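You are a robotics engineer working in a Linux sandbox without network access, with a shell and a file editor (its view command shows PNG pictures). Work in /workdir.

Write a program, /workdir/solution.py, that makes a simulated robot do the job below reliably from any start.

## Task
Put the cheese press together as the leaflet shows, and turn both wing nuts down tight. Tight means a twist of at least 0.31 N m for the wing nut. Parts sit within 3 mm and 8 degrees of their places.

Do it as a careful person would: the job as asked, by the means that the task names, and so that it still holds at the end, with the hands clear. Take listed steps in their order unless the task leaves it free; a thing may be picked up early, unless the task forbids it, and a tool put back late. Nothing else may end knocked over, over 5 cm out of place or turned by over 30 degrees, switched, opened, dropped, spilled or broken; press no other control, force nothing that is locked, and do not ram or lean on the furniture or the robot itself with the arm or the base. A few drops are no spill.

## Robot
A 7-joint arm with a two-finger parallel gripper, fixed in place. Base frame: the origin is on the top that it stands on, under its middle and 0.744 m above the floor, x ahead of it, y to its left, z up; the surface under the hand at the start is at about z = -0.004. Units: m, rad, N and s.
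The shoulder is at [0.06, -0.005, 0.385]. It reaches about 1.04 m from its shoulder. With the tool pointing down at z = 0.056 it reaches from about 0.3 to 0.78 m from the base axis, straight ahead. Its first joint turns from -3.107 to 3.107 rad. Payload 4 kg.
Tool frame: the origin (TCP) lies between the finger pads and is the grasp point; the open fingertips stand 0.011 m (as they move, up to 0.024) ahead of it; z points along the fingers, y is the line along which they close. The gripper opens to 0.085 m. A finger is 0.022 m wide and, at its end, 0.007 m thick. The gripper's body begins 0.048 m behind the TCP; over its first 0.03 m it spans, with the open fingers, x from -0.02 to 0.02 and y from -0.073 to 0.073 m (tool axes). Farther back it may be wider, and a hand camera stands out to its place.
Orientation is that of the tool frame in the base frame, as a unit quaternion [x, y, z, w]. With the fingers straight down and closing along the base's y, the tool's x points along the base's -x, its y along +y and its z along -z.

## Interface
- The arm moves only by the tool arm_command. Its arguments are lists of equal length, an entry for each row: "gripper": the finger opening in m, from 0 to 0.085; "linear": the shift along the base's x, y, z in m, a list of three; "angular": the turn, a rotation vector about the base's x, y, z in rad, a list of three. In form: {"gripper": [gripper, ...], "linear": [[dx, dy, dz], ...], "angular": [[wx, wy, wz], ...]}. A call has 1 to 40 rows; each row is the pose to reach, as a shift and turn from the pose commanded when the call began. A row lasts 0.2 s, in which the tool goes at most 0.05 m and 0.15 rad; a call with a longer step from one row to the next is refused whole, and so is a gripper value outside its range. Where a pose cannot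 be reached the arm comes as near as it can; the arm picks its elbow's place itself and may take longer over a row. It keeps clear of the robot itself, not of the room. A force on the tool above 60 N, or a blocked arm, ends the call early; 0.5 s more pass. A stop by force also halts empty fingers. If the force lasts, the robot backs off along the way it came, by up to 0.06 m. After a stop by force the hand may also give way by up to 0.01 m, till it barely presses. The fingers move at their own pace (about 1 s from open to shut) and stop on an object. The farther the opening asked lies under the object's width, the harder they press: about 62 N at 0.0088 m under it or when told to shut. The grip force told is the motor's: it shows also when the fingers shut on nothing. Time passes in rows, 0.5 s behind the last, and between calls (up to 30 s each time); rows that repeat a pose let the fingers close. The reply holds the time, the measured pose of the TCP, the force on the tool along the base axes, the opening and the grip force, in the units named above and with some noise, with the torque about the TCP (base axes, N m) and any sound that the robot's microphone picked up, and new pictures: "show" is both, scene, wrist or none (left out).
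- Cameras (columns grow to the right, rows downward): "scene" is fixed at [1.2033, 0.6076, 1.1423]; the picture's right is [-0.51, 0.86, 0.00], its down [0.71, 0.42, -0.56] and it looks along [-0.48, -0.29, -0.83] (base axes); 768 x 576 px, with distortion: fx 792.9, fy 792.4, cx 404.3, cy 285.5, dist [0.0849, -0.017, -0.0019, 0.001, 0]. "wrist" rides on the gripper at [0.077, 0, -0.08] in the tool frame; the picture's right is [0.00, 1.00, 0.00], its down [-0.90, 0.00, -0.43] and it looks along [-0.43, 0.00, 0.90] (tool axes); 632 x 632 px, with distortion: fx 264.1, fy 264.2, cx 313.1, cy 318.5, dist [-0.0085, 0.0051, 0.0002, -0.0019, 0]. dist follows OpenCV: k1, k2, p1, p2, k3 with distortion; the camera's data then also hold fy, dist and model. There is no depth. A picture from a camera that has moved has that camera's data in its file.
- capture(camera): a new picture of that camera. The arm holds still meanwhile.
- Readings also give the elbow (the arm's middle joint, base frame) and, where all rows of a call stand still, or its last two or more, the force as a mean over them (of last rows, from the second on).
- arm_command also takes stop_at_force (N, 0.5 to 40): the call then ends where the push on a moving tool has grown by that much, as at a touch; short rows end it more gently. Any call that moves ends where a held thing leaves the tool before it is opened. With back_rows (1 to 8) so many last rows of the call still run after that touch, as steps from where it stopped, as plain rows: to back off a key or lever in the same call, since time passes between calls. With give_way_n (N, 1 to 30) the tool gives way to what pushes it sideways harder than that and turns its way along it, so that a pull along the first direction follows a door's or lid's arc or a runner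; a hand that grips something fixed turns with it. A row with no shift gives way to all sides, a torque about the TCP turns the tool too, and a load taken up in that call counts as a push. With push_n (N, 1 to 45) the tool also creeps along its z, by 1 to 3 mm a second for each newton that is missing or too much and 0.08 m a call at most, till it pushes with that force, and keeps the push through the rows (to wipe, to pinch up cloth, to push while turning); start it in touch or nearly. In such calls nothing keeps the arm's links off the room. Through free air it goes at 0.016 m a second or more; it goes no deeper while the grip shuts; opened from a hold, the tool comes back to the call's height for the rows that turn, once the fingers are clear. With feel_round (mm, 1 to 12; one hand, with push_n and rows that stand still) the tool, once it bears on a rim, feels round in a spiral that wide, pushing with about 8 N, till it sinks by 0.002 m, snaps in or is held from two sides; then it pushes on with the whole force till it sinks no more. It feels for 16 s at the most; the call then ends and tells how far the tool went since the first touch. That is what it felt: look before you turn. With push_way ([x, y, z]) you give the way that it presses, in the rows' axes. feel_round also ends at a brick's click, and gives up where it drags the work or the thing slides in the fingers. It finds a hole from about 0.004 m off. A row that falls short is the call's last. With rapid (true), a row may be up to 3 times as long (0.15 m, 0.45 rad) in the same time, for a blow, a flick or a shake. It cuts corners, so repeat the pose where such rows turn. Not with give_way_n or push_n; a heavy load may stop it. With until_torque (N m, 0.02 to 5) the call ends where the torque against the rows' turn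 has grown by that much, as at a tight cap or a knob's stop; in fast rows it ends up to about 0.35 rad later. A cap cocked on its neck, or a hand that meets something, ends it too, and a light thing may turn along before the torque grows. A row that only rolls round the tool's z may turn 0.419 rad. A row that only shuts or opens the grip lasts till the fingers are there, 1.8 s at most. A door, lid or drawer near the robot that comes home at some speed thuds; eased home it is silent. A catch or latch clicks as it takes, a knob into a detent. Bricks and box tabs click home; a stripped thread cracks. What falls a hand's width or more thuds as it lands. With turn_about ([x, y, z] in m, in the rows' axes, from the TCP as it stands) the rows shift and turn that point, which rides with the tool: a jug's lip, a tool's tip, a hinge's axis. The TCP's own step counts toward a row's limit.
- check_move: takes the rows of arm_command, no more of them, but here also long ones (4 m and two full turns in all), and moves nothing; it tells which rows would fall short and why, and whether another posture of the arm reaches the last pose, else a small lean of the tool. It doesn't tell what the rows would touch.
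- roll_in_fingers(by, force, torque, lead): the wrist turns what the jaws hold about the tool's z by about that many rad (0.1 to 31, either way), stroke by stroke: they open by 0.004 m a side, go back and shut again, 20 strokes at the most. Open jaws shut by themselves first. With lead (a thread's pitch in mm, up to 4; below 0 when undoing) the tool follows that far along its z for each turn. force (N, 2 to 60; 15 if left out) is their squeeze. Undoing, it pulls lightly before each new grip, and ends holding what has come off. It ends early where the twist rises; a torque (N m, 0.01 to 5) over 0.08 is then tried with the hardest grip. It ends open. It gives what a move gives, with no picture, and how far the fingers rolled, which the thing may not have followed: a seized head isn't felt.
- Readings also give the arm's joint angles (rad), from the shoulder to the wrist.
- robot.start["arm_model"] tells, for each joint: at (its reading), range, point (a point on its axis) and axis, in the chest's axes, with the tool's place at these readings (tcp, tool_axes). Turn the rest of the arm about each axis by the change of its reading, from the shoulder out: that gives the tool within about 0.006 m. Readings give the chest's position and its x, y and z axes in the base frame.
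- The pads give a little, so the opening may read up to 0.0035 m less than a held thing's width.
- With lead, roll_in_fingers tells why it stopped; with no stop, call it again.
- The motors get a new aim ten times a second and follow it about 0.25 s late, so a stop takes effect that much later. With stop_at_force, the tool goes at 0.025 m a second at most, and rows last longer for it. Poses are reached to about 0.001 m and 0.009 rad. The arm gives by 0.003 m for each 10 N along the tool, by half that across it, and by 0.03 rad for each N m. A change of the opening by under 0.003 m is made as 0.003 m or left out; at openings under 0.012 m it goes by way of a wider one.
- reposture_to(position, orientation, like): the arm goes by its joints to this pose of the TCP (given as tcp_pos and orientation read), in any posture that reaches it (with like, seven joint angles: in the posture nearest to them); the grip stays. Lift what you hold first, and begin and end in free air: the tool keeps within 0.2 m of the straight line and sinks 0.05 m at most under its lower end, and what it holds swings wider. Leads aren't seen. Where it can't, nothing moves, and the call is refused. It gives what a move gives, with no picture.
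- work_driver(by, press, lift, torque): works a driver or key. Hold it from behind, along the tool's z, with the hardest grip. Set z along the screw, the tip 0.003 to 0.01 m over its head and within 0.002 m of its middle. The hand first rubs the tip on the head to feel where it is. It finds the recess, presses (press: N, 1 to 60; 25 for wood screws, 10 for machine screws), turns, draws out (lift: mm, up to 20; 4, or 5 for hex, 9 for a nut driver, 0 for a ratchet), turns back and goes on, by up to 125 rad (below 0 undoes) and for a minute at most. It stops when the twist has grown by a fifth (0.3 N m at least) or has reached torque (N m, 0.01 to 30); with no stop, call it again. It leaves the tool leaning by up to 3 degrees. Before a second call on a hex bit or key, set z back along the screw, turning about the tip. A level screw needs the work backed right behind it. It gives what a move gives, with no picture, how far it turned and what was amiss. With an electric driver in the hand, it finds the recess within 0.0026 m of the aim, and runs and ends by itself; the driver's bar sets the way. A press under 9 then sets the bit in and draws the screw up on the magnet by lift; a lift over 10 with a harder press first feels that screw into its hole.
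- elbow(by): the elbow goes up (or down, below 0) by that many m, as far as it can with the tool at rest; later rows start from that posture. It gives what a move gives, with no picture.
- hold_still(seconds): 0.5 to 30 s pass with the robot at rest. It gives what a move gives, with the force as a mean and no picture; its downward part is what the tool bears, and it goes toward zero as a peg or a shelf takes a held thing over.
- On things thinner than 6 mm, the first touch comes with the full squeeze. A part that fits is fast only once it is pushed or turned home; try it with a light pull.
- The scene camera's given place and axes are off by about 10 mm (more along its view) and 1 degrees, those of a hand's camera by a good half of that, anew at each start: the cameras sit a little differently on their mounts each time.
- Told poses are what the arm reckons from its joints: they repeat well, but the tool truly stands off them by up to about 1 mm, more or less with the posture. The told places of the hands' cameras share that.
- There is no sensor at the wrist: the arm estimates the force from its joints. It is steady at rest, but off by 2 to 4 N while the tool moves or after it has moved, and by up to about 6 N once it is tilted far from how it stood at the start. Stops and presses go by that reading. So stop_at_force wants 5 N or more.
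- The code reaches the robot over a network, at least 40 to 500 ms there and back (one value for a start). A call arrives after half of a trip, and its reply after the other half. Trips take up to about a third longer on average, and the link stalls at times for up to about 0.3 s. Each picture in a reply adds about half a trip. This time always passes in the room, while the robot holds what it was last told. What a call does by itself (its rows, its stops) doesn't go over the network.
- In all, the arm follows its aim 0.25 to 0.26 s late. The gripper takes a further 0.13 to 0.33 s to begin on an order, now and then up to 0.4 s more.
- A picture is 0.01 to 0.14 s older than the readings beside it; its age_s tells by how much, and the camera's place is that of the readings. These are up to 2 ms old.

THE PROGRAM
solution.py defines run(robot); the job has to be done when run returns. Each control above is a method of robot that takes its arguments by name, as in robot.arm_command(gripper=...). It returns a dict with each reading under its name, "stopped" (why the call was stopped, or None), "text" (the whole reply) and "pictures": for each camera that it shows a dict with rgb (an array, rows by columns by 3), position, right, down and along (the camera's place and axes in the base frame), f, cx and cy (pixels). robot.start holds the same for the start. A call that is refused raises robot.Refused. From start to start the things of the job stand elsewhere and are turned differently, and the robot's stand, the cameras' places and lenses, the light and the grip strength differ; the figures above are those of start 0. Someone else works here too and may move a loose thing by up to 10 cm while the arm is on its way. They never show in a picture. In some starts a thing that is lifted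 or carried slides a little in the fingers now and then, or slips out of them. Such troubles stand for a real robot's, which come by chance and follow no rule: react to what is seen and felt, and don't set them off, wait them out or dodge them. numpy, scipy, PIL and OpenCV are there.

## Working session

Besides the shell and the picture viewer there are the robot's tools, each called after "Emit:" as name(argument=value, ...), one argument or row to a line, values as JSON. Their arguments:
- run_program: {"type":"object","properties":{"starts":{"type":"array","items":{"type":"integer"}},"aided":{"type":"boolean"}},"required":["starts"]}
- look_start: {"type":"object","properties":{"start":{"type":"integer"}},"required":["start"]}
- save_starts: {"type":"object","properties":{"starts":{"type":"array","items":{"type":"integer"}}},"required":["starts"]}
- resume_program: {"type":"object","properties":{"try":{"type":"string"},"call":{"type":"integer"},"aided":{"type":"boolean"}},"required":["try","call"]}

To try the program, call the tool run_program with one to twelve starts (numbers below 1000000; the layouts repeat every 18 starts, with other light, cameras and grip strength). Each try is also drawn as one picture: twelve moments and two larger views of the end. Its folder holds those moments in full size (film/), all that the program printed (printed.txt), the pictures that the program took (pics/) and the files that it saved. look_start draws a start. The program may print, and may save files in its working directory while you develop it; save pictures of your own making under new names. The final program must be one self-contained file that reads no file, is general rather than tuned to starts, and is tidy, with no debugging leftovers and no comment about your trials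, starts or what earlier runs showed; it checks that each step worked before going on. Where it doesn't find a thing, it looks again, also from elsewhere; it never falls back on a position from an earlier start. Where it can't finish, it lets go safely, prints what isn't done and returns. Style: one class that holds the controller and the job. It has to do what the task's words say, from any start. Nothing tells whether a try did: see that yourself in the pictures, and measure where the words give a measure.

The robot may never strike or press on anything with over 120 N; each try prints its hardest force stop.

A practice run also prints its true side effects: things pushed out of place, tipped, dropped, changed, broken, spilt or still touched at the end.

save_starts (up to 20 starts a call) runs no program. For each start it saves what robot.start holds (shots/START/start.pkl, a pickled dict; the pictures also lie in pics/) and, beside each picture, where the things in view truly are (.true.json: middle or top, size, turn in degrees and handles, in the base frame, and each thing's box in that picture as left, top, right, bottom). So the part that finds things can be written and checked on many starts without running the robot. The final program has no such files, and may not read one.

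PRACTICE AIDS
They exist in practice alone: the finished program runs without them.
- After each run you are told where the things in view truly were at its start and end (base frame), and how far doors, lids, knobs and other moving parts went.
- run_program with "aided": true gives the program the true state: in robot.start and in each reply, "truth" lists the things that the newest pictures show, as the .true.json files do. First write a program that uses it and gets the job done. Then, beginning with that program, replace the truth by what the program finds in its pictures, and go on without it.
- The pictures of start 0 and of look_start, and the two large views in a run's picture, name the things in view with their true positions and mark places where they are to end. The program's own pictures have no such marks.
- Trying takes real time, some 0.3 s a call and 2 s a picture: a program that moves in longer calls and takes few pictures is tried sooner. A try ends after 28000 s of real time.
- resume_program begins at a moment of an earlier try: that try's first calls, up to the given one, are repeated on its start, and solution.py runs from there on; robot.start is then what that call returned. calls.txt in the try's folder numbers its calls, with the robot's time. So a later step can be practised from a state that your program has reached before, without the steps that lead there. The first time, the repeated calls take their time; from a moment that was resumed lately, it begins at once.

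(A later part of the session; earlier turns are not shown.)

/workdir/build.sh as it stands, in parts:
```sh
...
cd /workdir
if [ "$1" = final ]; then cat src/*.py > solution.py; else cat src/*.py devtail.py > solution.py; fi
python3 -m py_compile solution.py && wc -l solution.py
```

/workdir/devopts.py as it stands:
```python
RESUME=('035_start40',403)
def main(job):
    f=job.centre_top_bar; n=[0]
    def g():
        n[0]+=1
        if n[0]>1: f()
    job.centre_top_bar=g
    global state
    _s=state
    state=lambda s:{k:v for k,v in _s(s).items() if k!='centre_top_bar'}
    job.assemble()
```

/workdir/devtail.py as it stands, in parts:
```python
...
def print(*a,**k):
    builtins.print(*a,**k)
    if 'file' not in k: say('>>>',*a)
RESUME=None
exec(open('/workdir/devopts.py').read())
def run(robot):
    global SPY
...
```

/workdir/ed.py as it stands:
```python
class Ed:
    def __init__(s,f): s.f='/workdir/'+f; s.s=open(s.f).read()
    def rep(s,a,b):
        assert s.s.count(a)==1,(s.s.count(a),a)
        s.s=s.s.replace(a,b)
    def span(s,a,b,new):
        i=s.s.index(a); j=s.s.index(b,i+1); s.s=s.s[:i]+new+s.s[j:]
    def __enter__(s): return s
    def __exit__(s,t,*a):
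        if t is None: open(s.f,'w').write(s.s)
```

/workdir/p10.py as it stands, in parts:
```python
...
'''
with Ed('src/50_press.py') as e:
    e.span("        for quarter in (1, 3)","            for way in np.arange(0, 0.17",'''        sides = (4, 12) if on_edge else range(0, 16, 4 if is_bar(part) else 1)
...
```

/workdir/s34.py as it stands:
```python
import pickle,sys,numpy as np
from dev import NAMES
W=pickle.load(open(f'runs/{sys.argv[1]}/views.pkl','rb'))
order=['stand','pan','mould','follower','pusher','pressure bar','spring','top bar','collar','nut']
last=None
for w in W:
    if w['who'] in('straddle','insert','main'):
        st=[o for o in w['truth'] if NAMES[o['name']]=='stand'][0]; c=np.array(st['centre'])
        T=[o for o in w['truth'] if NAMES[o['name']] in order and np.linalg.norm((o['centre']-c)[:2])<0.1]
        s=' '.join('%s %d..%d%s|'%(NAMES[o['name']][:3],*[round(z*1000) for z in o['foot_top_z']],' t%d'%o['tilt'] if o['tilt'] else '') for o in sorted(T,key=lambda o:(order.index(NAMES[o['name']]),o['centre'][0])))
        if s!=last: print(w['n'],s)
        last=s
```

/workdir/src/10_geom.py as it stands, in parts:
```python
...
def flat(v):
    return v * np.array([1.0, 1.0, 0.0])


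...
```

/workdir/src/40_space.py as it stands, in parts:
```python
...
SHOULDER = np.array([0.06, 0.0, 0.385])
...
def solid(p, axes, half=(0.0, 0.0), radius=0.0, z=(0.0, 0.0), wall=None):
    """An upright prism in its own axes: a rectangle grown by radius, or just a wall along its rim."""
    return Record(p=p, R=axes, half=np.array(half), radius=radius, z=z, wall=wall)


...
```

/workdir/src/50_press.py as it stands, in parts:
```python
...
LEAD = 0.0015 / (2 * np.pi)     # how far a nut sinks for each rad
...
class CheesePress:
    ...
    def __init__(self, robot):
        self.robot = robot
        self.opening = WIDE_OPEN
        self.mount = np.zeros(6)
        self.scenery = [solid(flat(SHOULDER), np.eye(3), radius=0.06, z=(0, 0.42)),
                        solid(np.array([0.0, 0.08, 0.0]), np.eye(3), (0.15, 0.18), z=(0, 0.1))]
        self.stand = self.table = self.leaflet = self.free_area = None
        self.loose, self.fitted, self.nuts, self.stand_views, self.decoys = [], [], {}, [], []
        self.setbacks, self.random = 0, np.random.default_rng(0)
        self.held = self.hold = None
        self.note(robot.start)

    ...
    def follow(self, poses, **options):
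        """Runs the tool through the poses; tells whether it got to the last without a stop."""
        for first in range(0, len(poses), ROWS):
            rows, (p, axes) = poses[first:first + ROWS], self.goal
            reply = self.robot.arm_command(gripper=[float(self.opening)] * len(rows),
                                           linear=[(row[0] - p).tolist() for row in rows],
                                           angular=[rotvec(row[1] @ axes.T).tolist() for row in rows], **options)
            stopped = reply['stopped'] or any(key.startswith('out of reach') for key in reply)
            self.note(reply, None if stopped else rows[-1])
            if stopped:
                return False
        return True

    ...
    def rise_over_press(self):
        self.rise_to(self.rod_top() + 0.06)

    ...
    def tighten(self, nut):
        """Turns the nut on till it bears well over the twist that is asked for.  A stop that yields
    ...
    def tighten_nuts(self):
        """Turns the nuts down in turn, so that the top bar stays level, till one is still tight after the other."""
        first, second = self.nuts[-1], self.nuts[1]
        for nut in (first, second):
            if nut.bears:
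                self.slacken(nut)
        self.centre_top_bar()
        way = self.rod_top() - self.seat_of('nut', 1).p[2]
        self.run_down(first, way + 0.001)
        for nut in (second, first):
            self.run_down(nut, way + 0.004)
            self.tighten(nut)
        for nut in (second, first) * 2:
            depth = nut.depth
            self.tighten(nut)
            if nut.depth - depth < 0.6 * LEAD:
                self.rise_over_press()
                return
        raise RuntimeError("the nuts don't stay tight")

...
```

```bash
cd /workdir; cat runs/037_start40/log.txt; python3 s34.py 037_start40 | cut -d'|' -f1,6-; n=$(grep "middle at" runs/037_start40/log.txt | sed 's/\[\([0-9]*\).*/\1/'); awk -v n=$n '$1>=n-8 && $1<=n+2' runs/037_start40/dev_calls.txt | sed 's/arm_command//; s/ q \[[^]]*\]//' | cut -c1-170
```

```text
[406]   straddle nut [241.  151.1 211.7] yaw 41 tilt 0 sc 0.60 (err [-0.   0.1  1.7] yaw 41 tilt 0)
[429]   stroke True depth 5.80 w 0.0449 q [-0.18  0.35 -1.06  2.39  0.52  0.64  0.77]
[435]   straddle nut [383.8 267.2 211.1] yaw 39 tilt 0 sc 0.65 (err [-0.2  0.2  1.1] yaw -141 tilt 0)
[470]   stroke True depth 8.65 w 0.0449 q [ 0.65  0.49 -0.05  1.88  0.04  0.76 -1.22]
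[475]   straddle nut [383.3 266.9 203.6] yaw 70 tilt 0 sc 0.61 (err [-0.7 -0.1 -0.4] yaw 70 tilt 0)
[481]   stroke True depth 8.69 w 0.0179 q [ 0.44  0.52 -0.34  1.86  0.24  0.79 -0.32]
[499]   twist 0.55
[504]   straddle nut [240.6 151.4 207. ] yaw 43 tilt 0 sc 0.66 (err [-0.4 -0.6 -0. ] yaw -138 tilt 0)
[507]   stroke True depth 5.82 w 0.0449 q [ 0.08  0.25 -0.72  2.4   0.31  0.58  1.19]
[511]   straddle nut [240.1 152.4 207.8] yaw 43 tilt 0 sc 0.56 (err [-0.9  0.4  0.8] yaw -137 tilt 0)
[517]   stroke True depth 5.84 w 0.0179 q [ 0.46  0.17 -0.27  2.41  0.09  0.56 -0.59]
[548]   straddle nut [242.1 151.8 208.7] yaw 34 tilt 0 sc 0.52 (err [ 1.1 -0.2  1.7] yaw -145 tilt 0)
[554]   stroke True depth 5.86 w 0.0175 q [ 0.49  0.17 -0.24  2.4   0.09  0.58 -0.73]
[582] >>> Setback: a nut doesn't come tight.
[582] RECOVER t 1207.5
[601] SURVEY []
[605]   straddle nut [241.7 152.  208.7] yaw 27 tilt 0 sc 0.58 (err [0.7 0.  1.7] yaw -152 tilt 0)
[607]   stroke False depth 5.38 w 0.0175 q [ 0.13  0.22 -0.65  2.39  0.23  0.59  1.06]
[611]   straddle nut [240.3 152.8 208.4] yaw 91 tilt 0 sc 0.56 (err [-0.7  0.8  1.4] yaw -90 tilt 0)
[613]   stroke False depth 4.90 w 0.0179 q [-0.13  0.28 -0.97  2.4   0.41  0.62  1.96]
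[619]   straddle nut [385.3 267.8 207.7] yaw 57 tilt 0 sc 0.60 (err [1.3 0.8 2.7] yaw -122 tilt 0)
[621]   stroke False depth 8.22 w 0.0175 q [ 0.16  0.64 -0.8   1.84  0.57  0.91  1.32]
[625]   straddle nut [383.  267.5 206.6] yaw 172 tilt 0 sc 0.58 (err [-1.   0.5  1.6] yaw -8 tilt 0)
[627]   stroke False depth 7.74 w 0.0179 q [ 0.36  0.54 -0.47  1.86  0.33  0.82  0.4 ]
[638]   middle at z 199.3 [0.79 0.48] 4.0
[645]   straddle nut [240.2 152.  208.1] yaw 26 tilt 0 sc 0.63 (err [-0.8 -0.   1.1] yaw 25 tilt 0)
[666]   straddle nut [384.  266.7 205.3] yaw 106 tilt 0 sc 0.57 (err [ 0.  -0.3 -0.7] yaw 106 tilt 0)
[673]   stroke True depth 8.56 w 0.0449 q [ 0.43  0.53 -0.36  1.87  0.26  0.79 -0.94]
[677]   straddle nut [383.1 266.8 203.7] yaw 90 tilt 0 sc 0.58 (err [-0.9 -0.2 -1.3] yaw -90 tilt 0)
[683]   stroke True depth 8.66 w 0.0179 q [ 0.3   0.56 -0.56  1.86  0.4   0.83 -0.36]
[706]   twist 0.62
[711]   straddle nut [240.7 152.3 204.9] yaw 162 tilt 0 sc 0.57 (err [-0.3  0.3 -0.1] yaw 162 tilt 0)
[718]   stroke True depth 7.96 w 0.0449 q [-0.09  0.32 -0.96  2.4   0.48  0.61  0.52]
[722]   straddle nut [240.5 151.6 204.2] yaw 14 tilt 0 sc 0.57 (err [-0.5 -0.4 -0.8] yaw 13 tilt 0)
[728]   stroke True depth 7.99 w 0.0179 q [ 0.35  0.19 -0.4   2.41  0.15  0.55 -1.18]
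[746]   twist 0.45
[751]   straddle nut [384.5 266.9 205.2] yaw 71 tilt 0 sc 0.59 (err [-0.5 -0.1  0.2] yaw -109 tilt 0)
[757]   stroke True depth 8.68 w 0.0179 q [ 0.34  0.56 -0.5   1.85  0.35  0.83 -0.31]
[780]   twist 0.56
[781] >>> The press is put together, and both wing nuts are tight.
[781] end t 1614.2 real 1576
404 sta -3..202| pre 119..138 t1| spr 138..177 t1| spr 136..175 t1| top 175..187 t1| col 186..195 t1| col 185..194 t1| nut 199..222| nut 199..222|
433 sta -3..202| pre 120..137| spr 137..176| spr 137..176| top 177..187| col 186..195| col 186..195| nut 195..218| nut 199..222|
472 sta -3..202| pre 117..138 t1| spr 138..177 t1| spr 135..174 t1| top 174..187 t1| col 186..195 t1| col 183..192 t1| nut 195..219| nut 192..216|
502 sta -3..202| pre 117..138 t1| spr 138..177 t1| spr 135..174 t1| top 174..187 t1| col 186..195 t1| col 183..193 t1| nut 195..219| nut 192..216|
509 sta -3..202| pre 118..138 t1| spr 138..177 t1| spr 135..174 t1| top 174..187 t1| col 186..195 t1| col 183..193 t1| nut 195..219| nut 192..216|
546 sta -3..202| pre 118..138 t1| spr 138..177 t1| spr 135..174 t1| top 174..187 t1| col 186..195 t1| col 184..193 t1| nut 195..219| nut 193..216|
603 sta -3..202| pre 118..138 t1| spr 138..177 t1| spr 136..175 t1| top 174..187 t1| col 186..195 t1| col 184..193 t1| nut 195..219| nut 193..216|
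617 sta -3..202| pre 118..139 t1| spr 138..177 t1| spr 136..175 t1| top 174..187 t1| col 187..196 t1| col 184..193 t1| nut 196..219| nut 193..216|
623 sta -3..202| pre 119..138 t1| spr 138..177 t1| spr 136..175 t1| top 175..187 t1| col 186..195 t1| col 185..194 t1| nut 196..219| nut 194..217|
643 sta -3..202| pre 119..137| spr 137..176| spr 137..176| top 176..186| col 186..195| col 185..194| nut 196..219| nut 194..217|
664 sta -3..202| pre 119..137| spr 136..175| spr 137..176| top 175..185| col 185..194| col 185..194| nut 194..217| nut 194..217|
675 sta -3..202| pre 119..137| spr 136..175| spr 136..175| top 175..185| col 185..194| col 184..193| nut 194..217| nut 193..216|
720 sta -3..202| pre 118..136| spr 136..175| spr 136..175| top 175..184| col 184..193| col 184..193| nut 193..216| nut 193..216|
630  11 {} t 1337.9 [0.3124, 0.2094, 0.2292] F [-1.31, 0.55, -2.28] T [-0.19, -0.14, 0.05] w 0.0398 0.1 yaw 679  
631  10 {'stop_at_force': 7} t 1340.5 [0.3118, 0.2089, 0.1995] F [-1.7, 1.3, -1.1] T [-0.12, -0.25, 0.04] w 0.0398 0.1 yaw 679  
632  2 {} t 1342.2 [0.3118, 0.2089, 0.1995] F [-1.67, 1.2, -1.06] T [-0.11, -0.29, 0.04] w 0.0254 52.8 yaw 679  
633  2 {} t 1343.2 [0.3135, 0.2094, 0.1993] F [-4.9, -0.1, 4.4] T [-0.06, -0.27, 0.04] w 0.0254 52.8 yaw 681  
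634  2 {} t 1344.2 [0.312, 0.2097, 0.1994] F [-0.4, -0.6, 3.7] T [-0.1, -0.48, 0.01] w 0.0254 51.5 yaw 681  
635  2 {} t 1345.1 [0.3124, 0.2104, 0.1993] F [-3.6, -2.7, 5.5] T [-0.12, -0.44, 0.05] w 0.0254 52.3 yaw 681  
636  2 {} t 1346.1 [0.3129, 0.2088, 0.1991] F [-2.6, 2.9, 4.8] T [-0.12, -0.27, 0.04] w 0.0254 52.4 yaw 681  
637  2 {} t 1347.1 [0.3131, 0.2098, 0.1993] F [-4.3, 0.4, 3.9] T [-0.12, -0.34, -0.27] w 0.0254 51.6 yaw 690  
638  2 {} t 1348.1 [0.3131, 0.2097, 0.1993] F [-3.4, -0.3, 3.9] T [-0.08, -0.37, 0.41] w 0.0254 52.2 yaw 673  
639  2 {} t 1349.0 [0.3132, 0.2097, 0.1993] F [-3.8, -0.4, 3.6] T [-0.07, -0.41, -0.02] w 0.0254 52.1 yaw 679  
640  2 {} t 1351.0 [0.3132, 0.2097, 0.1993] F [-2.54, 0.51, -1.22] T [-0.11, -0.4, 0.03] w 0.0394 0.0 yaw 681  
```

```bash
cd /workdir && cat > /tmp/e3.py <<'E'
from ed import Ed
with Ed('src/50_press.py') as e:
    e.rep('''        """Turns the nuts down in turn, so that the top bar stays level, till one is still tight after the other."""''',
          '''        """Turns the nuts down in turn, so that the top bar stays level, till both are found still tight."""''')
    e.span('''        for nut in (second, first) * 2:''','''        raise RuntimeError("the nuts don't stay tight")''','''        still_tight = 0
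        for nut in (second, first) * 3:
            depth = nut.depth
            self.tighten(nut)
            still_tight = still_tight + 1 if nut.depth - depth < 0.6 * LEAD else 0
            if still_tight == 2:
                self.rise_over_press()
                return
''')
E
PYTHONPATH=. python3 /tmp/e3.py; cat src/10_geom.py src/30_vision.py
```

```text
import itertools
from types import SimpleNamespace as Record

import cv2
import numpy as np
from scipy.optimize import least_squares
from scipy.spatial.transform import Rotation

MM = 0.001
X, Y, Z = np.eye(3)


# ---------------------------------------------------------------------------------------------
# Small geometry helpers
# ---------------------------------------------------------------------------------------------

def norm(v):
    return np.linalg.norm(v, axis=-1)


def unit(v):
    v = np.asarray(v, float)
    return v / np.maximum(norm(v), 1e-12)[..., None]


def wrap(angle):
    return (angle + np.pi) % (2 * np.pi) - np.pi


def rot(vector):
    return Rotation.from_rotvec(vector).as_matrix()


def rotvec(matrix):
    return Rotation.from_matrix(matrix).as_rotvec()


def heading(angle):
    return np.array([np.cos(angle), np.sin(angle), 0.0])


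def bearing(v):
    return np.arctan2(v[..., 1], v[..., 0])


def at_height(p, z):
    return np.array([p[0], p[1], z])


def flat(v):
    return v * np.array([1.0, 1.0, 0.0])


def pointing_down(yaw):
    """Tool axes with the fingers straight down and the hand camera on the side of yaw."""
    return rot(Z * yaw) @ np.diag([1.0, -1.0, -1.0])


def tilt_of(axes):
    return np.arccos(np.clip(axes[..., 2, 2], -1, 1))


# ---------------------------------------------------------------------------------------------
# Pictures from the hand camera
# ---------------------------------------------------------------------------------------------

def fingertip(opening):
    """How far the fingertips stand ahead of the TCP; they swing on a parallelogram."""
    return np.sqrt(0.0568 ** 2 - (opening / 2 - 0.00544) ** 2) - 0.0325


def told_pose(picture):
    axes = np.array([picture['right'], picture['down'], picture['along']], float).T
    return np.array(picture['position'], float), Rotation.from_matrix(axes).as_matrix()


def make_view(picture, tool, opening, mount):
    """An undistorted picture with its camera; tool is the TCP's (position, axes)."""
    matrix = np.array([[picture['f'], 0, picture['cx']],
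                       [0, picture.get('fy', picture['f']), picture['cy']], [0, 0, 1.0]])
    rgb = picture['rgb']
    maps = cv2.initUndistortRectifyMap(matrix, np.array(picture.get('dist', [0.0] * 5), float), None,
                                       matrix, rgb.shape[1::-1], cv2.CV_32FC1)
    rgb = cv2.remap(rgb, *maps, cv2.INTER_CUBIC, borderMode=cv2.BORDER_REPLICATE)
    view = Record(rgb=rgb, K=matrix, told=told_pose(picture), tool=tool, opening=opening)
    remount(view, mount)
    return view


def mounted(told, mount):
    """The camera's pose: the told one, corrected by a shift and a turn in its own axes."""
    return told[0] + told[1] @ mount[:3], told[1] @ rot(mount[3:])


def remount(view, mount):
    view.p, view.R = mounted(view.told, mount)
    view.free = beside_gripper(view)
    view.cache, view.screens = {}, []


def beside_gripper(view):
    """Mask of the pixels that the gripper doesn't cover."""
    p, axes = view.tool
    half, tip = view.opening / 2, fingertip(view.opening)
    pad = [(0.0115, half - 0.0007, tip + 0.0007), (0.0115, half + 0.009, tip + 0.0007),
           (0.0115, half - 0.0007, tip - 0.04), (0.0115, half + 0.016, tip - 0.04)]
    links = [(0.02, half + 0.002, tip - 0.037), (0.02, half + 0.03, tip - 0.037),
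             (0.02, 0.076, tip - 0.075), (0.02, 0.004, -0.06), (0.02, 0.076, -0.09)]
    body = [(0.032, 0.04, -0.047), (0.032, -0.04, -0.047), (0.04, 0.04, -0.1), (0.04, -0.04, -0.1)]
    mask = np.zeros(view.rgb.shape[:2], np.uint8)
    mask[3:-3, 3:-3] = 1
    for corners, side in itertools.product((pad, links, body), (1, -1)):
        points = np.vstack([np.array(corners) * [front, side, 1] for front in (1, -1)])
        hull = cv2.convexHull(project(view, p + points @ axes.T).round().astype(np.int32))
        cv2.fillConvexPoly(mask, hull, 0)
    return cv2.erode(mask, np.ones((3, 3), np.uint8))


def hide(view, points):
    """Takes what the points enclose out of the view's usable pixels."""
    ahead = points[(points - view.p) @ view.R[:, 2] > 0.005]
    if len(ahead):
        hull = cv2.convexHull(project(view, ahead).round().astype(np.int32))
        cv2.fillConvexPoly(view.free, hull, 0)
        cv2.polylines(view.free, [hull], True, 0, 7)


def project(view, points):
    c = (points - view.p) @ view.R
    return c[..., :2] / np.maximum(c[..., 2:], 0.005) * view.K.diagonal()[:2] + view.K[:2, 2]


def sample(image, uv):
    """Bilinear samples at a 2-d array of pixel positions."""
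    uv = uv.astype(np.float32)
    return cv2.remap(image, uv[..., 0], uv[..., 1], cv2.INTER_LINEAR)


def tones(view, channel):
    """The picture in which edges are sought: its colours, or just how red it is."""
    if channel not in view.cache:
        image = np.sqrt(view.rgb.astype(np.float32) * 255)
        if channel == 'red':
            r, g, _ = cv2.split(cv2.GaussianBlur(view.rgb.astype(np.float32), (0, 0), 0.7))
            image = np.clip((r - g) / (r + g + 10), 0.06, 0.38) * 420
            image = cv2.morphologyEx(image, cv2.MORPH_CLOSE, cv2.getStructuringElement(cv2.MORPH_ELLIPSE, (5, 5)))
        view.cache[channel] = cv2.GaussianBlur(image, (0, 0), 0.7)
    return view.cache[channel]


def gradient_tensor(image):
    gx, gy = (np.atleast_3d(cv2.Scharr(image, -1, *order, scale=1 / 32)) for order in ((1, 0), (0, 1)))
    return cv2.merge([np.einsum('ijk,ijk->ij', a, b) for a, b in ((gx, gx), (gx, gy), (gy, gy))])


def level_warp(view, image, corner, step, size, z, flags=cv2.INTER_LINEAR):
    """The picture laid on the level plane z: columns run along x, rows along y."""
    plane = np.column_stack([X * step, Y * step, at_height(corner, z) - view.p])
    return cv2.warpPerspective(image, view.K @ view.R.T @ plane, (size, size),
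                               flags=flags | cv2.WARP_INVERSE_MAP)


# ---------------------------------------------------------------------------------------------
# Where the hand camera truly sits, from the same marks seen in several pictures
# ---------------------------------------------------------------------------------------------

def landmarks(view):
    """Rays (camera axes) and descriptors of the marks in a picture, found as seen from above."""
    size, step = 800, view.p[2] / view.K[0, 0]
    corner = view.p + flat(view.R[:, 2]) * 0.2 * view.p[2] - step * size / 2
    grey = level_warp(view, cv2.cvtColor(view.rgb, cv2.COLOR_RGB2GRAY), corner, step, size, 0, cv2.INTER_CUBIC)
    mask = level_warp(view, cv2.erode(view.free, np.ones((15, 15), np.uint8)), corner, step, size, 0)
    sift = cv2.SIFT_create(1500, contrastThreshold=0.015, enable_precise_upscale=True)
    keys, descriptors = sift.detectAndCompute(grey, mask)
    spots = np.array([(*key.pt, 0) for key in keys]).reshape(-1, 3) * step + flat(corner)
    return unit((spots - view.p) @ view.R), descriptors


def matched_rays(views):
    marks = [landmarks(view) for view in views]
    pairs = []
    for (a, (rays_a, marks_a)), (b, (rays_b, marks_b)) in itertools.combinations(zip(views, marks), 2):
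        if norm(a.p - b.p) > 0.03 and min(len(rays_a), len(rays_b)) > 10:
            best = [m for m, second in cv2.BFMatcher().knnMatch(marks_a, marks_b, k=2)
                    if m.distance < 0.75 * second.distance]
            if best:
                pairs.append((a, b, rays_a[[m.queryIdx for m in best]], rays_b[[m.trainIdx for m in best]]))
    return pairs


def ray_misses(mount, pairs):
    """By how many pixels the two rays to each mark pass each other."""
    misses = []
    for a, b, rays_a, rays_b in pairs:
        (pa, axes_a), (pb, axes_b) = mounted(a.told, mount), mounted(b.told, mount)
        da, db = rays_a @ axes_a.T, rays_b @ axes_b.T
        na, nb = np.cross(pb - pa, da), np.cross(pb - pa, db)
        misses.append(a.K[0, 0] * np.sum(na * db, 1) / np.hypot(norm(na), norm(nb)))
    return np.concatenate(misses)


def solve_mount(pairs):
    mount = np.zeros(6)
    for tolerance in (5, 1.5, 0.4):
        mount = least_squares(ray_misses, mount, args=(pairs,), loss='cauchy', f_scale=tolerance,
                              x_scale=0.01).x
    return mount


def triangulated(pairs):
    points = []
    for a, b, rays_a, rays_b in pairs:
        da, db = rays_a @ a.R.T, rays_b @ b.R.T
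        across = np.cross(da, db)
        sine = np.maximum(norm(across), 1e-6)
        depth = np.sum(np.cross(b.p - a.p, db) * across, 1) / sine ** 2
        good = (sine > 0.15) & (np.abs(across @ (b.p - a.p)) / sine < 0.002) & (depth > 0.05)
        points.append((a.p + da * depth[:, None])[good])
    return np.vstack(points)


# ---------------------------------------------------------------------------------------------
# Finding a shape in pictures and fitting its pose
# ---------------------------------------------------------------------------------------------

def channel_of(name):
    return 'red' if name == 'spring' else 'colour'


def visible_edges(part, eye):
    """Points and tangents (base frame) of the part's edges that face a camera at eye."""
    edges, size = KINDS[part.name].edges, part.scale * MM
    sight = (eye - part.p) @ part.R / size - edges[:, :3]
    radius = edges[:, 12:]
    span = np.maximum(norm(sight[:, :2])[:, None], 1e-6)
    toward, sine = sight * [1, 1, 0] / span, np.clip(radius / span, -1, 1)
    points = edges[:, :3] + radius * (toward * sine + np.cross(Z, toward) * np.sqrt(1 - sine ** 2))
    facing = np.maximum(np.sum(edges[:, 6:9] * sight, 1), np.sum(edges[:, 9:12] * sight, 1)) > 0
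    shown = np.where(radius[:, 0] == 0, facing, np.abs(sine[:, 0]) < 0.7)
    return part.p + points[shown] @ part.R.T * size, edges[shown, 3:6] @ part.R.T


def slope_across(image, uv, normal, tangent, reach):
    """By how much the picture changes more along the normals than along the tangents, each half pixel."""
    line = uv[:, None] + normal[:, None] * np.arange(-reach - 1, reach + 1.25, 0.5)[:, None]
    left, middle, right = (np.atleast_3d(sample(image, line + side * tangent[:, None])) for side in (-1, 0, 1))
    level, along = (3 * left + 10 * middle + 3 * right) / 16, (right - left)[:, 2:-2] / 2
    across = (level[:, 4:] - level[:, :-4]) / 2
    return np.sqrt(np.maximum(np.sum(across ** 2 - along ** 2, 2), 0))


def edge_offsets(view, part, reach):
    """For each visible edge sample: its point, its normal in the picture, and the offset and
    strength (0 to 1) of the likeliest picture edge within reach pixels along that normal."""
    points, tangents = visible_edges(part, view.p)
    uv = project(view, points)
    shown = sample(view.free, uv[None])[0] > 0 if len(uv) else np.zeros(0, bool)
    for body in view.screens:
        shown[shown] = distance(body, np.linspace(points[shown], view.p, 60)[1:]).min(0) > 0.001
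    if not shown.any():
        return None
    points, uv = points[shown], uv[shown]
    tangent = unit(project(view, points + 1e-4 * tangents[shown]) - uv)
    normal = tangent[:, ::-1] * [-1, 1]
    steps = np.arange(-reach - 0.5, reach + 0.75, 0.5)
    slope = slope_across(tones(view, channel_of(part.name)), uv, normal, tangent, reach + 0.5)
    before, here, after = slope[:, :-2], slope[:, 1:-1], slope[:, 2:]
    strength = here / (here + 5) * (here >= before) * (here > after)
    rows = np.arange(len(uv))
    best = np.argmax(strength * np.exp(-(steps[1:-1] / reach) ** 2), 1)
    curve = np.minimum((before + after - 2 * here)[rows, best], -1e-6)
    offset = steps[1:-1][best] + np.clip(0.25 * (before - after)[rows, best] / curve, -0.25, 0.25)
    return points, normal, offset, strength[rows, best]


def fit(part, views, freedom, reaches=(4, 3, 2, 2, 1.5, 1.5)):
    """A copy of the part, moved onto the edges in the pictures.  Each row of freedom is a
    motion that it may make: shift (3), turn about its origin (3) and change of scale (1)."""
    part = Record(**vars(part))
    freedom = np.array(freedom, float).reshape(-1, 7)
    for reach in reaches:
        slopes, misses = [], []
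        for view in views:
            found = edge_offsets(view, part, reach)
            if found is None:
                continue
            points, normal, offset, strength = found
            uv, arm = project(view, points), points - part.p
            pull = np.column_stack([np.sum((project(view, points + 1e-5 * axis) - uv) * normal, 1) * 1e5
                                    for axis in (X, Y, Z)])
            weight = strength / np.sqrt(1 + (2.5 * offset / reach) ** 2)
            slopes.append(np.column_stack([pull, np.cross(arm, pull), np.sum(pull * arm, 1)]) * weight[:, None])
            misses.append(offset * weight)
        if not slopes:
            break
        slope = np.vstack(slopes) @ freedom.T
        damping = np.diag(freedom ** 2 @ ([1 / 0.003 ** 2] * 3 + [1 / 0.1 ** 2] * 3 + [1 / 0.02 ** 2]))
        move = np.linalg.solve(slope.T @ slope + damping, slope.T @ np.concatenate(misses)) @ freedom
        part.p, part.R, part.scale = part.p + move[:3], rot(move[3:6]) @ part.R, part.scale * (1 + move[6])
    part.score = support(part, views)
    return part


def support(part, views):
    """How well the pictures bear out the part's edges, from 0 to 1."""
    found = [f for f in (edge_offsets(view, part, 1.5) for view in views) if f is not None]
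    if sum(len(f[2]) for f in found) < 12:
        return 0.0
    return float(np.mean(np.concatenate([f[3] * np.exp(-(f[2] / 1.2) ** 2) for f in found])))


SHIFT_X, SHIFT_Y, SHIFT_Z, TURN_X, TURN_Y, TURN_Z, GROW = np.eye(7)
ON_TABLE = [SHIFT_X, SHIFT_Y, TURN_Z]


def make_map(views, centre, half, step):
    return Record(views=views, corner=flat(centre) - [half, half, 0], step=step,
                  size=int(2 * half / step) + 1, levels={})


def edge_level(chart, z, channel):
    """Level edges at height z on which the pictures agree: the double-angle direction, by strength."""
    if (z, channel) not in chart.levels:
        total, seen = 0, 0
        for view in chart.views:
            blur = 0.45 * chart.step * view.K[0, 0] / max(view.p[2] - z, 0.05)
            image = cv2.GaussianBlur(tones(view, channel), (0, 0), blur)
            where = (chart.corner, chart.step, chart.size, z)
            xx, xy, yy = cv2.split(gradient_tensor(level_warp(view, image, *where)))
            shown = cv2.erode(level_warp(view, view.free, *where, cv2.INTER_NEAREST), np.ones((3, 3), np.uint8))
            cells = np.arange(chart.size, dtype=np.float32) * chart.step
            away = (cells + chart.corner[0] - view.p[0]) ** 2 + ((cells + chart.corner[1] - view.p[1]) ** 2)[:, None]
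            weight = (shown / (1 + away / (view.p[2] - z) ** 2) ** 2).astype(np.float32)
            total = total + np.array([yy - xx, -2 * xy]) * (weight / (xx + yy + 30))
            seen = seen + weight
        chart.levels[z, channel] = total / (seen + 0.15)
    return chart.levels[z, channel]


def candidates(chart, model, turns, count):
    """The places and turns (about z) at which the model, kept at its height, fits the chart best."""
    points, tangents = visible_edges(model, model.p + Z * 5 + X * 0.001)
    keep = (np.abs(tangents[:, 2]) < 0.7) & (points[:, 2] - model.p[2] < 0.1)
    every = max(1, keep.sum() // 70)
    points, tangents = points[keep][::every], tangents[keep][::every]
    heights = [round(z / 0.004) * 0.004 for z in points[:, 2]]
    rim = int(norm(points[:, :2] - model.p[:2]).max() / chart.step) + 2
    levels = {z: np.pad(edge_level(chart, z, channel_of(model.name)), ((0, 0), (rim, rim), (rim, rim)))
              for z in set(heights)}
    n = chart.size
    best, best_turn = np.full((n, n), -np.inf, np.float32), np.zeros((n, n))
    for turn in turns:
        cells = np.round((points - model.p) @ rot(Z * turn).T / chart.step).astype(int) + rim
        angles = 2 * (np.arctan2(tangents[:, 1], tangents[:, 0]) + turn)
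        score = np.zeros((n, n), np.float32)
        for (i, j, _), z, angle in zip(cells, heights, angles):
            for layer, share in zip(levels[z], (np.cos(angle), np.sin(angle))):
                cv2.scaleAdd(layer[j:j + n, i:i + n], share, score, score)
        best_turn[score > best] = turn
        np.maximum(best, score, out=best)
    apart = 2 * int(0.008 / chart.step) + 1
    rows, columns = np.nonzero((best == cv2.dilate(best, np.ones((apart, apart), np.uint8))) & (best > 0))
    order = np.argsort(-best[rows, columns])[:count]
    return [make_part(model.name, at_height(chart.corner + np.array([i, j, 0]) * chart.step, model.p[2]),
                      rot(Z * best_turn[j, i]) @ model.R, model.scale)
            for j, i in zip(rows[order], columns[order])]
```

```bash
cd /workdir && cat src/40_space.py src/45_find.py
```

```text
# ---------------------------------------------------------------------------------------------
# Room and reach
# ---------------------------------------------------------------------------------------------

SHOULDER = np.array([0.06, 0.0, 0.385])
UPPER_ARM, FOREARM, HAND = 0.421, 0.314, 0.309
REACH = (0.25, 0.724)           # the wrist's distance from the shoulder
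ROLL_RANGE = 2.7                # the hand's roll either way from "camera facing outward"
WRIST_BEND = 1.8


def solid(p, axes, half=(0.0, 0.0), radius=0.0, z=(0.0, 0.0), wall=None):
    """An upright prism in its own axes: a rectangle grown by radius, or just a wall along its rim."""
    return Record(p=p, R=axes, half=np.array(half), radius=radius, z=z, wall=wall)


def top_of(body):
    return body.p[2] + body.z[1]


def top_face(body):
    """Points all over a block's upper face."""
    grid = itertools.product(np.linspace(-1, 1, 21), repeat=2)
    return body.p + np.array([(*(body.half * spot), body.z[1]) for spot in grid]) @ body.R.T


def solids_of(part):
    spec, k = KINDS[part.name], part.scale * MM

    def post(radius, low, high, x=0.0, wall=None):
        return solid(part.p + part.R[:, 0] * x * k, part.R, radius=radius * k, z=(low * k, high * k), wall=wall)

    def block(length, width, low, high):
        return solid(part.p, part.R, (length * k / 2, width * k / 2), z=(low * k, high * k))

    if part.name == 'stand':
        return [block(*PLATE[:2], 0, PLATE[2])] + [post(ROD_RADIUS, 0, ROD_TOP, x) for x in (-ROD_SPAN, ROD_SPAN)]
    if part.name in ('pan', 'mould'):
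        return [post(spec.radius - 1.15, 0, spec.height, wall=1.15 * k)]
    if part.name == 'follower':
        return [post(spec.radius, 0, 8), post(14.2, 0, spec.height)]
    if part.name == 'pusher':
        return [post(spec.radius, 0, 75.3), post(7.7, 0, spec.height)]
    if part.name == 'nut':
        return [post(spec.radius, 0, 12), block(spec.length, 3.4, 5, spec.height)]
    if spec.length:
        return [block(spec.length, 2 * spec.radius, 0, spec.height)]
    return [post(spec.radius, 0, spec.height)]


def distance(body, points, filled=False):
    """Signed distance of points from a solid."""
    local = (points - body.p) @ body.R
    over = np.abs(local[..., :2]) - body.half
    side = norm(np.maximum(over, 0)) + np.minimum(over.max(-1), 0) - body.radius
    if body.wall and not filled:
        side = np.abs(side) - body.wall
    end = np.maximum(body.z[0] - local[..., 2], local[..., 2] - body.z[1])
    return np.hypot(np.maximum(side, 0), np.maximum(end, 0)) + np.minimum(np.maximum(side, end), 0)


def hand_spheres(opening):
    """Spheres (x, y, z, radius; tool axes) that fill the fingers, the gripper, its camera and the wrist."""
    half, tip = opening / 2, fingertip(opening)
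    finger = [(x, half + r, tip - back, r) for back, r in ((0.0035, 0.0035), (0.01, 0.0038), (0.018, 0.0048),
                                                           (0.027, 0.006), (0.037, 0.007))
              for x in (r - 0.011, 0, 0.011 - r)]
    link = np.linspace((half + 0.016, tip - 0.049, 0.009), (0.052 + 0.11 * opening, -0.07, 0.013), 5)
    finger += [(x, *row) for row in link for x in (-0.007, 0.007)]
    body = [(0, y, -0.068, 0.02) for y in (-0.03, 0, 0.03)] + [(0, 0, -0.1, 0.04), (0, 0, -0.125, 0.042)]
    body += [(0, 0, z, 0.046) for z in np.linspace(-0.15, -HAND, 6)]
    body += [(0.05, 0, -0.115, 0.022)] + [(0.08, y, -0.094, 0.023) for y in (-0.01, 0.01)]
    return np.vstack([finger, np.array(finger) * [1, -1, 1, 1], body])


def clearance(p, axes, spheres, bodies, table):
    """For tool poses, the least room between the solids and the spheres (tool axes) or the forearm."""
    p, axes = p.reshape(-1, 3), axes.reshape(-1, 3, 3)
    wrist = wrist_of(p, axes)
    forearm = np.linspace(wrist, elbow_of(wrist), 5, axis=1)
    centres = np.concatenate([p[:, None] + spheres[:, :3] @ axes.transpose(0, 2, 1), forearm], 1)
    radii = np.concatenate([spheres[:, 3], np.full(5, 0.06)])
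    room = (centres[..., 2] - radii - table)[:, radii > 0.008].min(1)
    for body in bodies:
        near = distance(body, p) < HAND + FOREARM
        room[near] = np.minimum(room[near], (distance(body, centres[near]) - radii).min(1))
    return room


def wrist_of(p, axes):
    return p - HAND * axes[..., 2]


def elbow_of(wrist):
    """The elbow's highest place for a place of the wrist."""
    span = np.clip(norm(wrist - SHOULDER), *REACH)[..., None]
    toward = unit(wrist - SHOULDER)
    along = (UPPER_ARM ** 2 - FOREARM ** 2 + span ** 2) / (2 * span)
    return SHOULDER + toward * along + unit(Z - toward * toward[..., 2:]) * np.sqrt(UPPER_ARM ** 2 - along ** 2)


def roll_of(p, axes):
    """About what the last joint reads at this pose."""
    x, z = axes[..., 0], axes[..., 2]
    camera_side = x + z * x[..., 2:] / (1 - z[..., 2:])
    return wrap(bearing(camera_side) - bearing(wrist_of(p, axes) - SHOULDER))


def wrist_bend(p, axes):
    """The hand's direction from the forearm: along it, toward the base and to the side."""
    wrist = wrist_of(p, axes)
    along, side = unit(wrist - elbow_of(wrist)), unit(np.cross(Z, wrist - SHOULDER))
    return [np.sum(axes[..., 2] * way, -1) for way in (along, np.cross(side, along), side)]


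def reachable(p, axes):
    span = norm(wrist_of(p, axes) - SHOULDER)
    return ((REACH[0] <= span) & (span <= REACH[1]) & (wrist_bend(p, axes)[0] > np.cos(WRIST_BEND))
            & (np.abs(roll_of(p, axes)) <= ROLL_RANGE))


def strain(p, axes):
    """How awkward a pose is for the arm: at the end of its reach or roll, or with the wrist bent back."""
    span = norm(wrist_of(p, axes) - SHOULDER)
    _, inward, aside = wrist_bend(p, axes)
    return (18 * np.maximum(0, np.maximum(span - REACH[1], REACH[0] - span) + 0.03)
            + roll_of(p, axes) ** 2 * (0.05 + 0.15 * tilt_of(-axes) ** 2)
            + np.maximum(0, 0.15 - inward) * (2 + 16 * np.abs(aside)))


def within_reach(p, axes):
    """The place nearest to p, at the same height, that the tool reaches with these axes."""
    offset = wrist_of(p, axes) - SHOULDER
    low, high = (np.sqrt(max(r ** 2 - offset[2] ** 2, 0.04)) for r in REACH)
    return p + unit(flat(offset)) * (np.clip(norm(offset[:2]), low, high) - norm(offset[:2]))


def line_between(start, end, step=0.04, turn=0.12):
    """Poses from start to end along a straight line, by the shortest turn."""
    shift, vector = end[0] - start[0], rotvec(end[1] @ start[1].T)
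    n = max(1, int(np.ceil(max(norm(shift) / step, norm(vector) / turn))))
    return [(start[0] + shift * f, rot(vector * f) @ start[1]) for f in np.arange(1, n + 1) / n]


def swing_between(start, end, roll_now, step=0.035, turn=0.11):
    """Poses from start to end round the robot's base, rolling the way that the last joint allows."""
    a, b = start[0] - flat(SHOULDER), end[0] - flat(SHOULDER)
    sweep = wrap(bearing(b) - bearing(a))
    quaternion = Rotation.from_matrix(end[1] @ start[1].T).as_quat()
    yaw = wrap(2 * np.arctan2(quaternion[2], quaternion[3]))
    yaw += 2 * np.pi * round((roll_of(*end) - roll_now - yaw + sweep) / (2 * np.pi))
    lean = rotvec(end[1] @ start[1].T @ rot(-Z * yaw))
    length = norm(b - a) + abs(sweep) ** 2 * 0.2
    n = max(1, int(np.ceil(max(length / step, (abs(yaw) + norm(lean)) / turn))))
    poses = []
    for f in np.arange(1, n + 1) / n:
        out = norm(a[:2]) + f * (norm(b[:2]) - norm(a[:2]))
        p = flat(SHOULDER) + heading(bearing(a) + f * sweep) * out + Z * (a[2] + f * (b[2] - a[2]))
        axes = rot(lean * f) @ rot(Z * yaw * f) @ start[1]
        poses.append((within_reach(p, axes), axes))
    return poses


def leaflet_solid(points, table):
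    """The standing leaflet and the space behind it, from the marks found on its sloping face."""
    points = points[(points[:, 2] > table + 0.02) & (points[:, 2] < table + 0.32) & (norm(points[:, :2]) < 1.2)]
    if len(points) < 40:
        return None
    random, best = np.random.default_rng(0), np.zeros(len(points), bool)
    for a, b, c in points[random.integers(len(points), size=(600, 3))]:
        normal = unit(np.cross(b - a, c - a))
        on_it = np.abs((points - a) @ normal) < 0.004
        if 0.15 < abs(normal[2]) < 0.85 and on_it.sum() > best.sum():
            best = on_it
    if best.sum() < 30:
        return None
    face = points[best]
    middle = np.median(face, 0)
    face = face[norm(face - middle) < 0.3]
    normal = np.linalg.svd(face - face.mean(0), full_matrices=False)[2][2]
    normal = normal * np.sign(normal[2])
    along = unit(np.cross(Z, normal))
    axes = np.column_stack([along, np.cross(normal, along), normal])
    left, right = np.percentile((face - middle) @ along, (1, 99))
    low, high = ((z - middle[2]) / axes[2, 1] for z in (table - 0.02, table + 0.275))
    centre = middle + axes @ [(left + right) / 2, (low + high) / 2, np.mean((face - middle) @ normal)]
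    return solid(centre, axes, (max((right - left) / 2 + 0.03, 0.22), (high - low) / 2), z=(-0.15, 0.002))



# ---------------------------------------------------------------------------------------------
# Finding the things on the table
# ---------------------------------------------------------------------------------------------

LIKELY = 0.3        # edge support at which a part is worth a closer look
PLAIN = 0.37        # at which it is taken as seen where it is expected
SURE = 0.42         # at which it is taken as seen anywhere


def likeliest(parts):
    return max(parts, key=lambda part: part.score)


def best_views(views, point, count=6):
    """The nearest views that show the point."""
    showing = [view for view in views if sample(view.free, project(view, point)[None, None])[0, 0]]
    return sorted(showing, key=lambda view: norm(view.p - point))[:count]


def refit(part, views):
    """The part, moved level onto its edges in the pictures.  Of several pictures, two must bear it out."""
    showing = best_views(views, middle_of(part))
    part = fit(part, showing, [SHIFT_X, SHIFT_Y] + [TURN_Z] * has_heading(part))
    if len(views) > 1:
        part.score = min(part.score, 0.1 + sorted([support(part, [view]) for view in showing] + [0, 0])[-2])
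    return part


def round_about(radius, count):
    return [heading(2 * np.pi * i / count + count) * radius for i in range(count)]


def upright_nut(nut, views):
    """An upright nut near its known place, whichever way its wings point."""
    found = []
    for shift in [0] + round_about(0.0065, 6):
        rough = likeliest(fit(posed(nut, nut.p + shift, rot(Z * turn)), views, ON_TABLE, (10, 8, 6, 4, 3, 2, 1.5))
                          for turn in np.arange(0, np.pi, 0.15))
        guesses = [posed(rough, rough.p + nudge, rot(Z * turn) @ rough.R)
                   for nudge in round_about(0.002, 6) for turn in (-0.12, 0.12)]
        found += [fit(guess, views, ON_TABLE + [SHIFT_Z]) for guess in guesses + [rough]]
        if likeliest(found).score > SURE:
            break
    return likeliest(found)


def find_stand(views, centre, half):
    """The stand, which also tells the table's height and the size of all parts."""
    chart = make_map(views, centre, half, 0.004)
    guesses = [guess for table, scale in itertools.product((-0.01, 0.005), (0.94, 0.98, 1.02, 1.06))
               for guess in candidates(chart, resting('stand', 0, table, scale), np.arange(0, np.pi, 0.035), 1)]
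    freedom = [SHIFT_X, SHIFT_Y, SHIFT_Z, TURN_Z, GROW]
    return likeliest(fit(guess, views, freedom, (5, 4, 3, 3, 2, 2, 1.5, 1.5, 1.5)) for guess in guesses)


def is_taken(part, bodies):
    """Whether the part would stand in or right above one of the solids."""
    spec, middle = KINDS[part.name], middle_of(part)
    column = np.linspace(at_height(middle, part.p[2] + 0.001), middle - Z * 0.001, 3)
    return any(distance(body, column).min() < min(0.7 * spec.radius * MM, 0.012) for body in bodies)


def sightings(model, chart, has_room):
    """Where parts may lie that rest like the model."""
    spec, found = KINDS[model.name], []
    step = chart.step / (0.5 * max(spec.length, spec.height, 2 * spec.radius) * MM)
    turns = np.arange(0, np.pi if is_upright(model) else 2 * np.pi, step) if has_heading(model) else [0]
    for sector in np.array_split(turns, min(len(turns), 6)):
        guesses = filter(has_room, candidates(chart, model, sector, 40))
        found += [refit(guess, chart.views) for guess in itertools.islice(guesses, 3 if len(turns) > 1 else 6)]
    return found


def count_places(parts):
    places = [middle_of(part) for part in parts]
    return sum(all(norm(place - other) > 0.015 for other in places[:i]) for i, place in enumerate(places))


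def strays(name, chart, table, scale):
    """Where a large part of that name may lie askew, on top of other things."""
    spec, found = KINDS[name], []
    step = chart.step / (max(spec.length / 2, spec.radius) * MM)
    highest = min(view.p[2] for view in chart.views) - spec.height * MM - 0.1
    for z, tilt in itertools.product(np.arange(table + 0.006, min(highest, table + 0.19), 0.012),
                                     np.arange(0, 0.4, 3 * step)):
        turns = np.arange(0, 2 * np.pi, step if spec.length else 0.5)
        for guess in candidates(chart, make_part(name, Z * z, rot(Y * tilt), scale), turns, 2):
            found.append(refit(guess, chart.views))
    found = sorted(found, key=lambda part: -part.score)[:12]
    for part in found:
        part.askew = True
    return [refit(fit(part, best_views(chart.views, middle_of(part)), np.eye(7)[:6], (6, 5, 4, 4, 3, 3, 2, 2, 1.5)),
                  chart.views) for part in found]
```

```bash
cd /workdir && cat > /tmp/e4.py <<'E'
from ed import Ed
with Ed('src/10_geom.py') as e:
    e.rep('import itertools\n','''"""Puts the cheese press together in the leaflet's order and turns both wing nuts down tight.

The parts are found by fitting their edges to pictures from the hand camera, and are seated by touch.
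The class CheesePress holds the controller and the job; the functions before it are plain geometry.
"""
import itertools
''')
with Ed('src/40_space.py') as e:
    e.rep('''def solids_of(part):''','''def robot_foot():
    """The arm's column and the room round its foot."""
    return [solid(flat(SHOULDER), np.eye(3), radius=0.06, z=(0, 0.42)),
            solid(Y * 0.08, np.eye(3), (0.15, 0.18), z=(0, 0.1))]


def solids_of(part):''')
with Ed('src/50_press.py') as e:
    e.span("        self.scenery = [solid(","        self.stand = self.table =","        self.scenery = robot_foot()\n")
with Ed('devtail.py') as e:
    e.rep("exec(open('/workdir/devopts.py').read())\n","")
E
PYTHONPATH=. python3 /tmp/e4.py; sed -i 's/cat src\/\*.py devtail.py > /cat src\/*.py devtail.py devopts.py > /' build.sh; echo 'def main(job): job.assemble()' > devopts.py
python3 - <<'E'
import glob,re
for f in sorted(glob.glob('src/*.py')):
    s=open(f).read().strip('\n')
    open(f,'w').write(('' if '10_' in f else '\n\n')+s+'\n')
E
./build.sh final; python3 -m pyflakes solution.py 2>&1 | head; python3 -m pycodestyle --max-line-length=120 solution.py 2>&1 | head; python3 - <<'E'
import ast,re
s=open('solution.py').read(); t=ast.parse(s)
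names=[n.name for n in ast.walk(t) if isinstance(n,ast.FunctionDef)]+[x.id for n in t.body if isinstance(n,ast.Assign) for x in ast.walk(n.targets[0]) if isinstance(x,ast.Name)]
print([n for n in names if len(re.findall(r'\b'+n+r'\b',s))<2])
E
./build.sh
```

```text
1799 solution.py
python3.13: No module named pyflakes
python3.13: No module named pycodestyle
['__init__']
1896 solution.py
```

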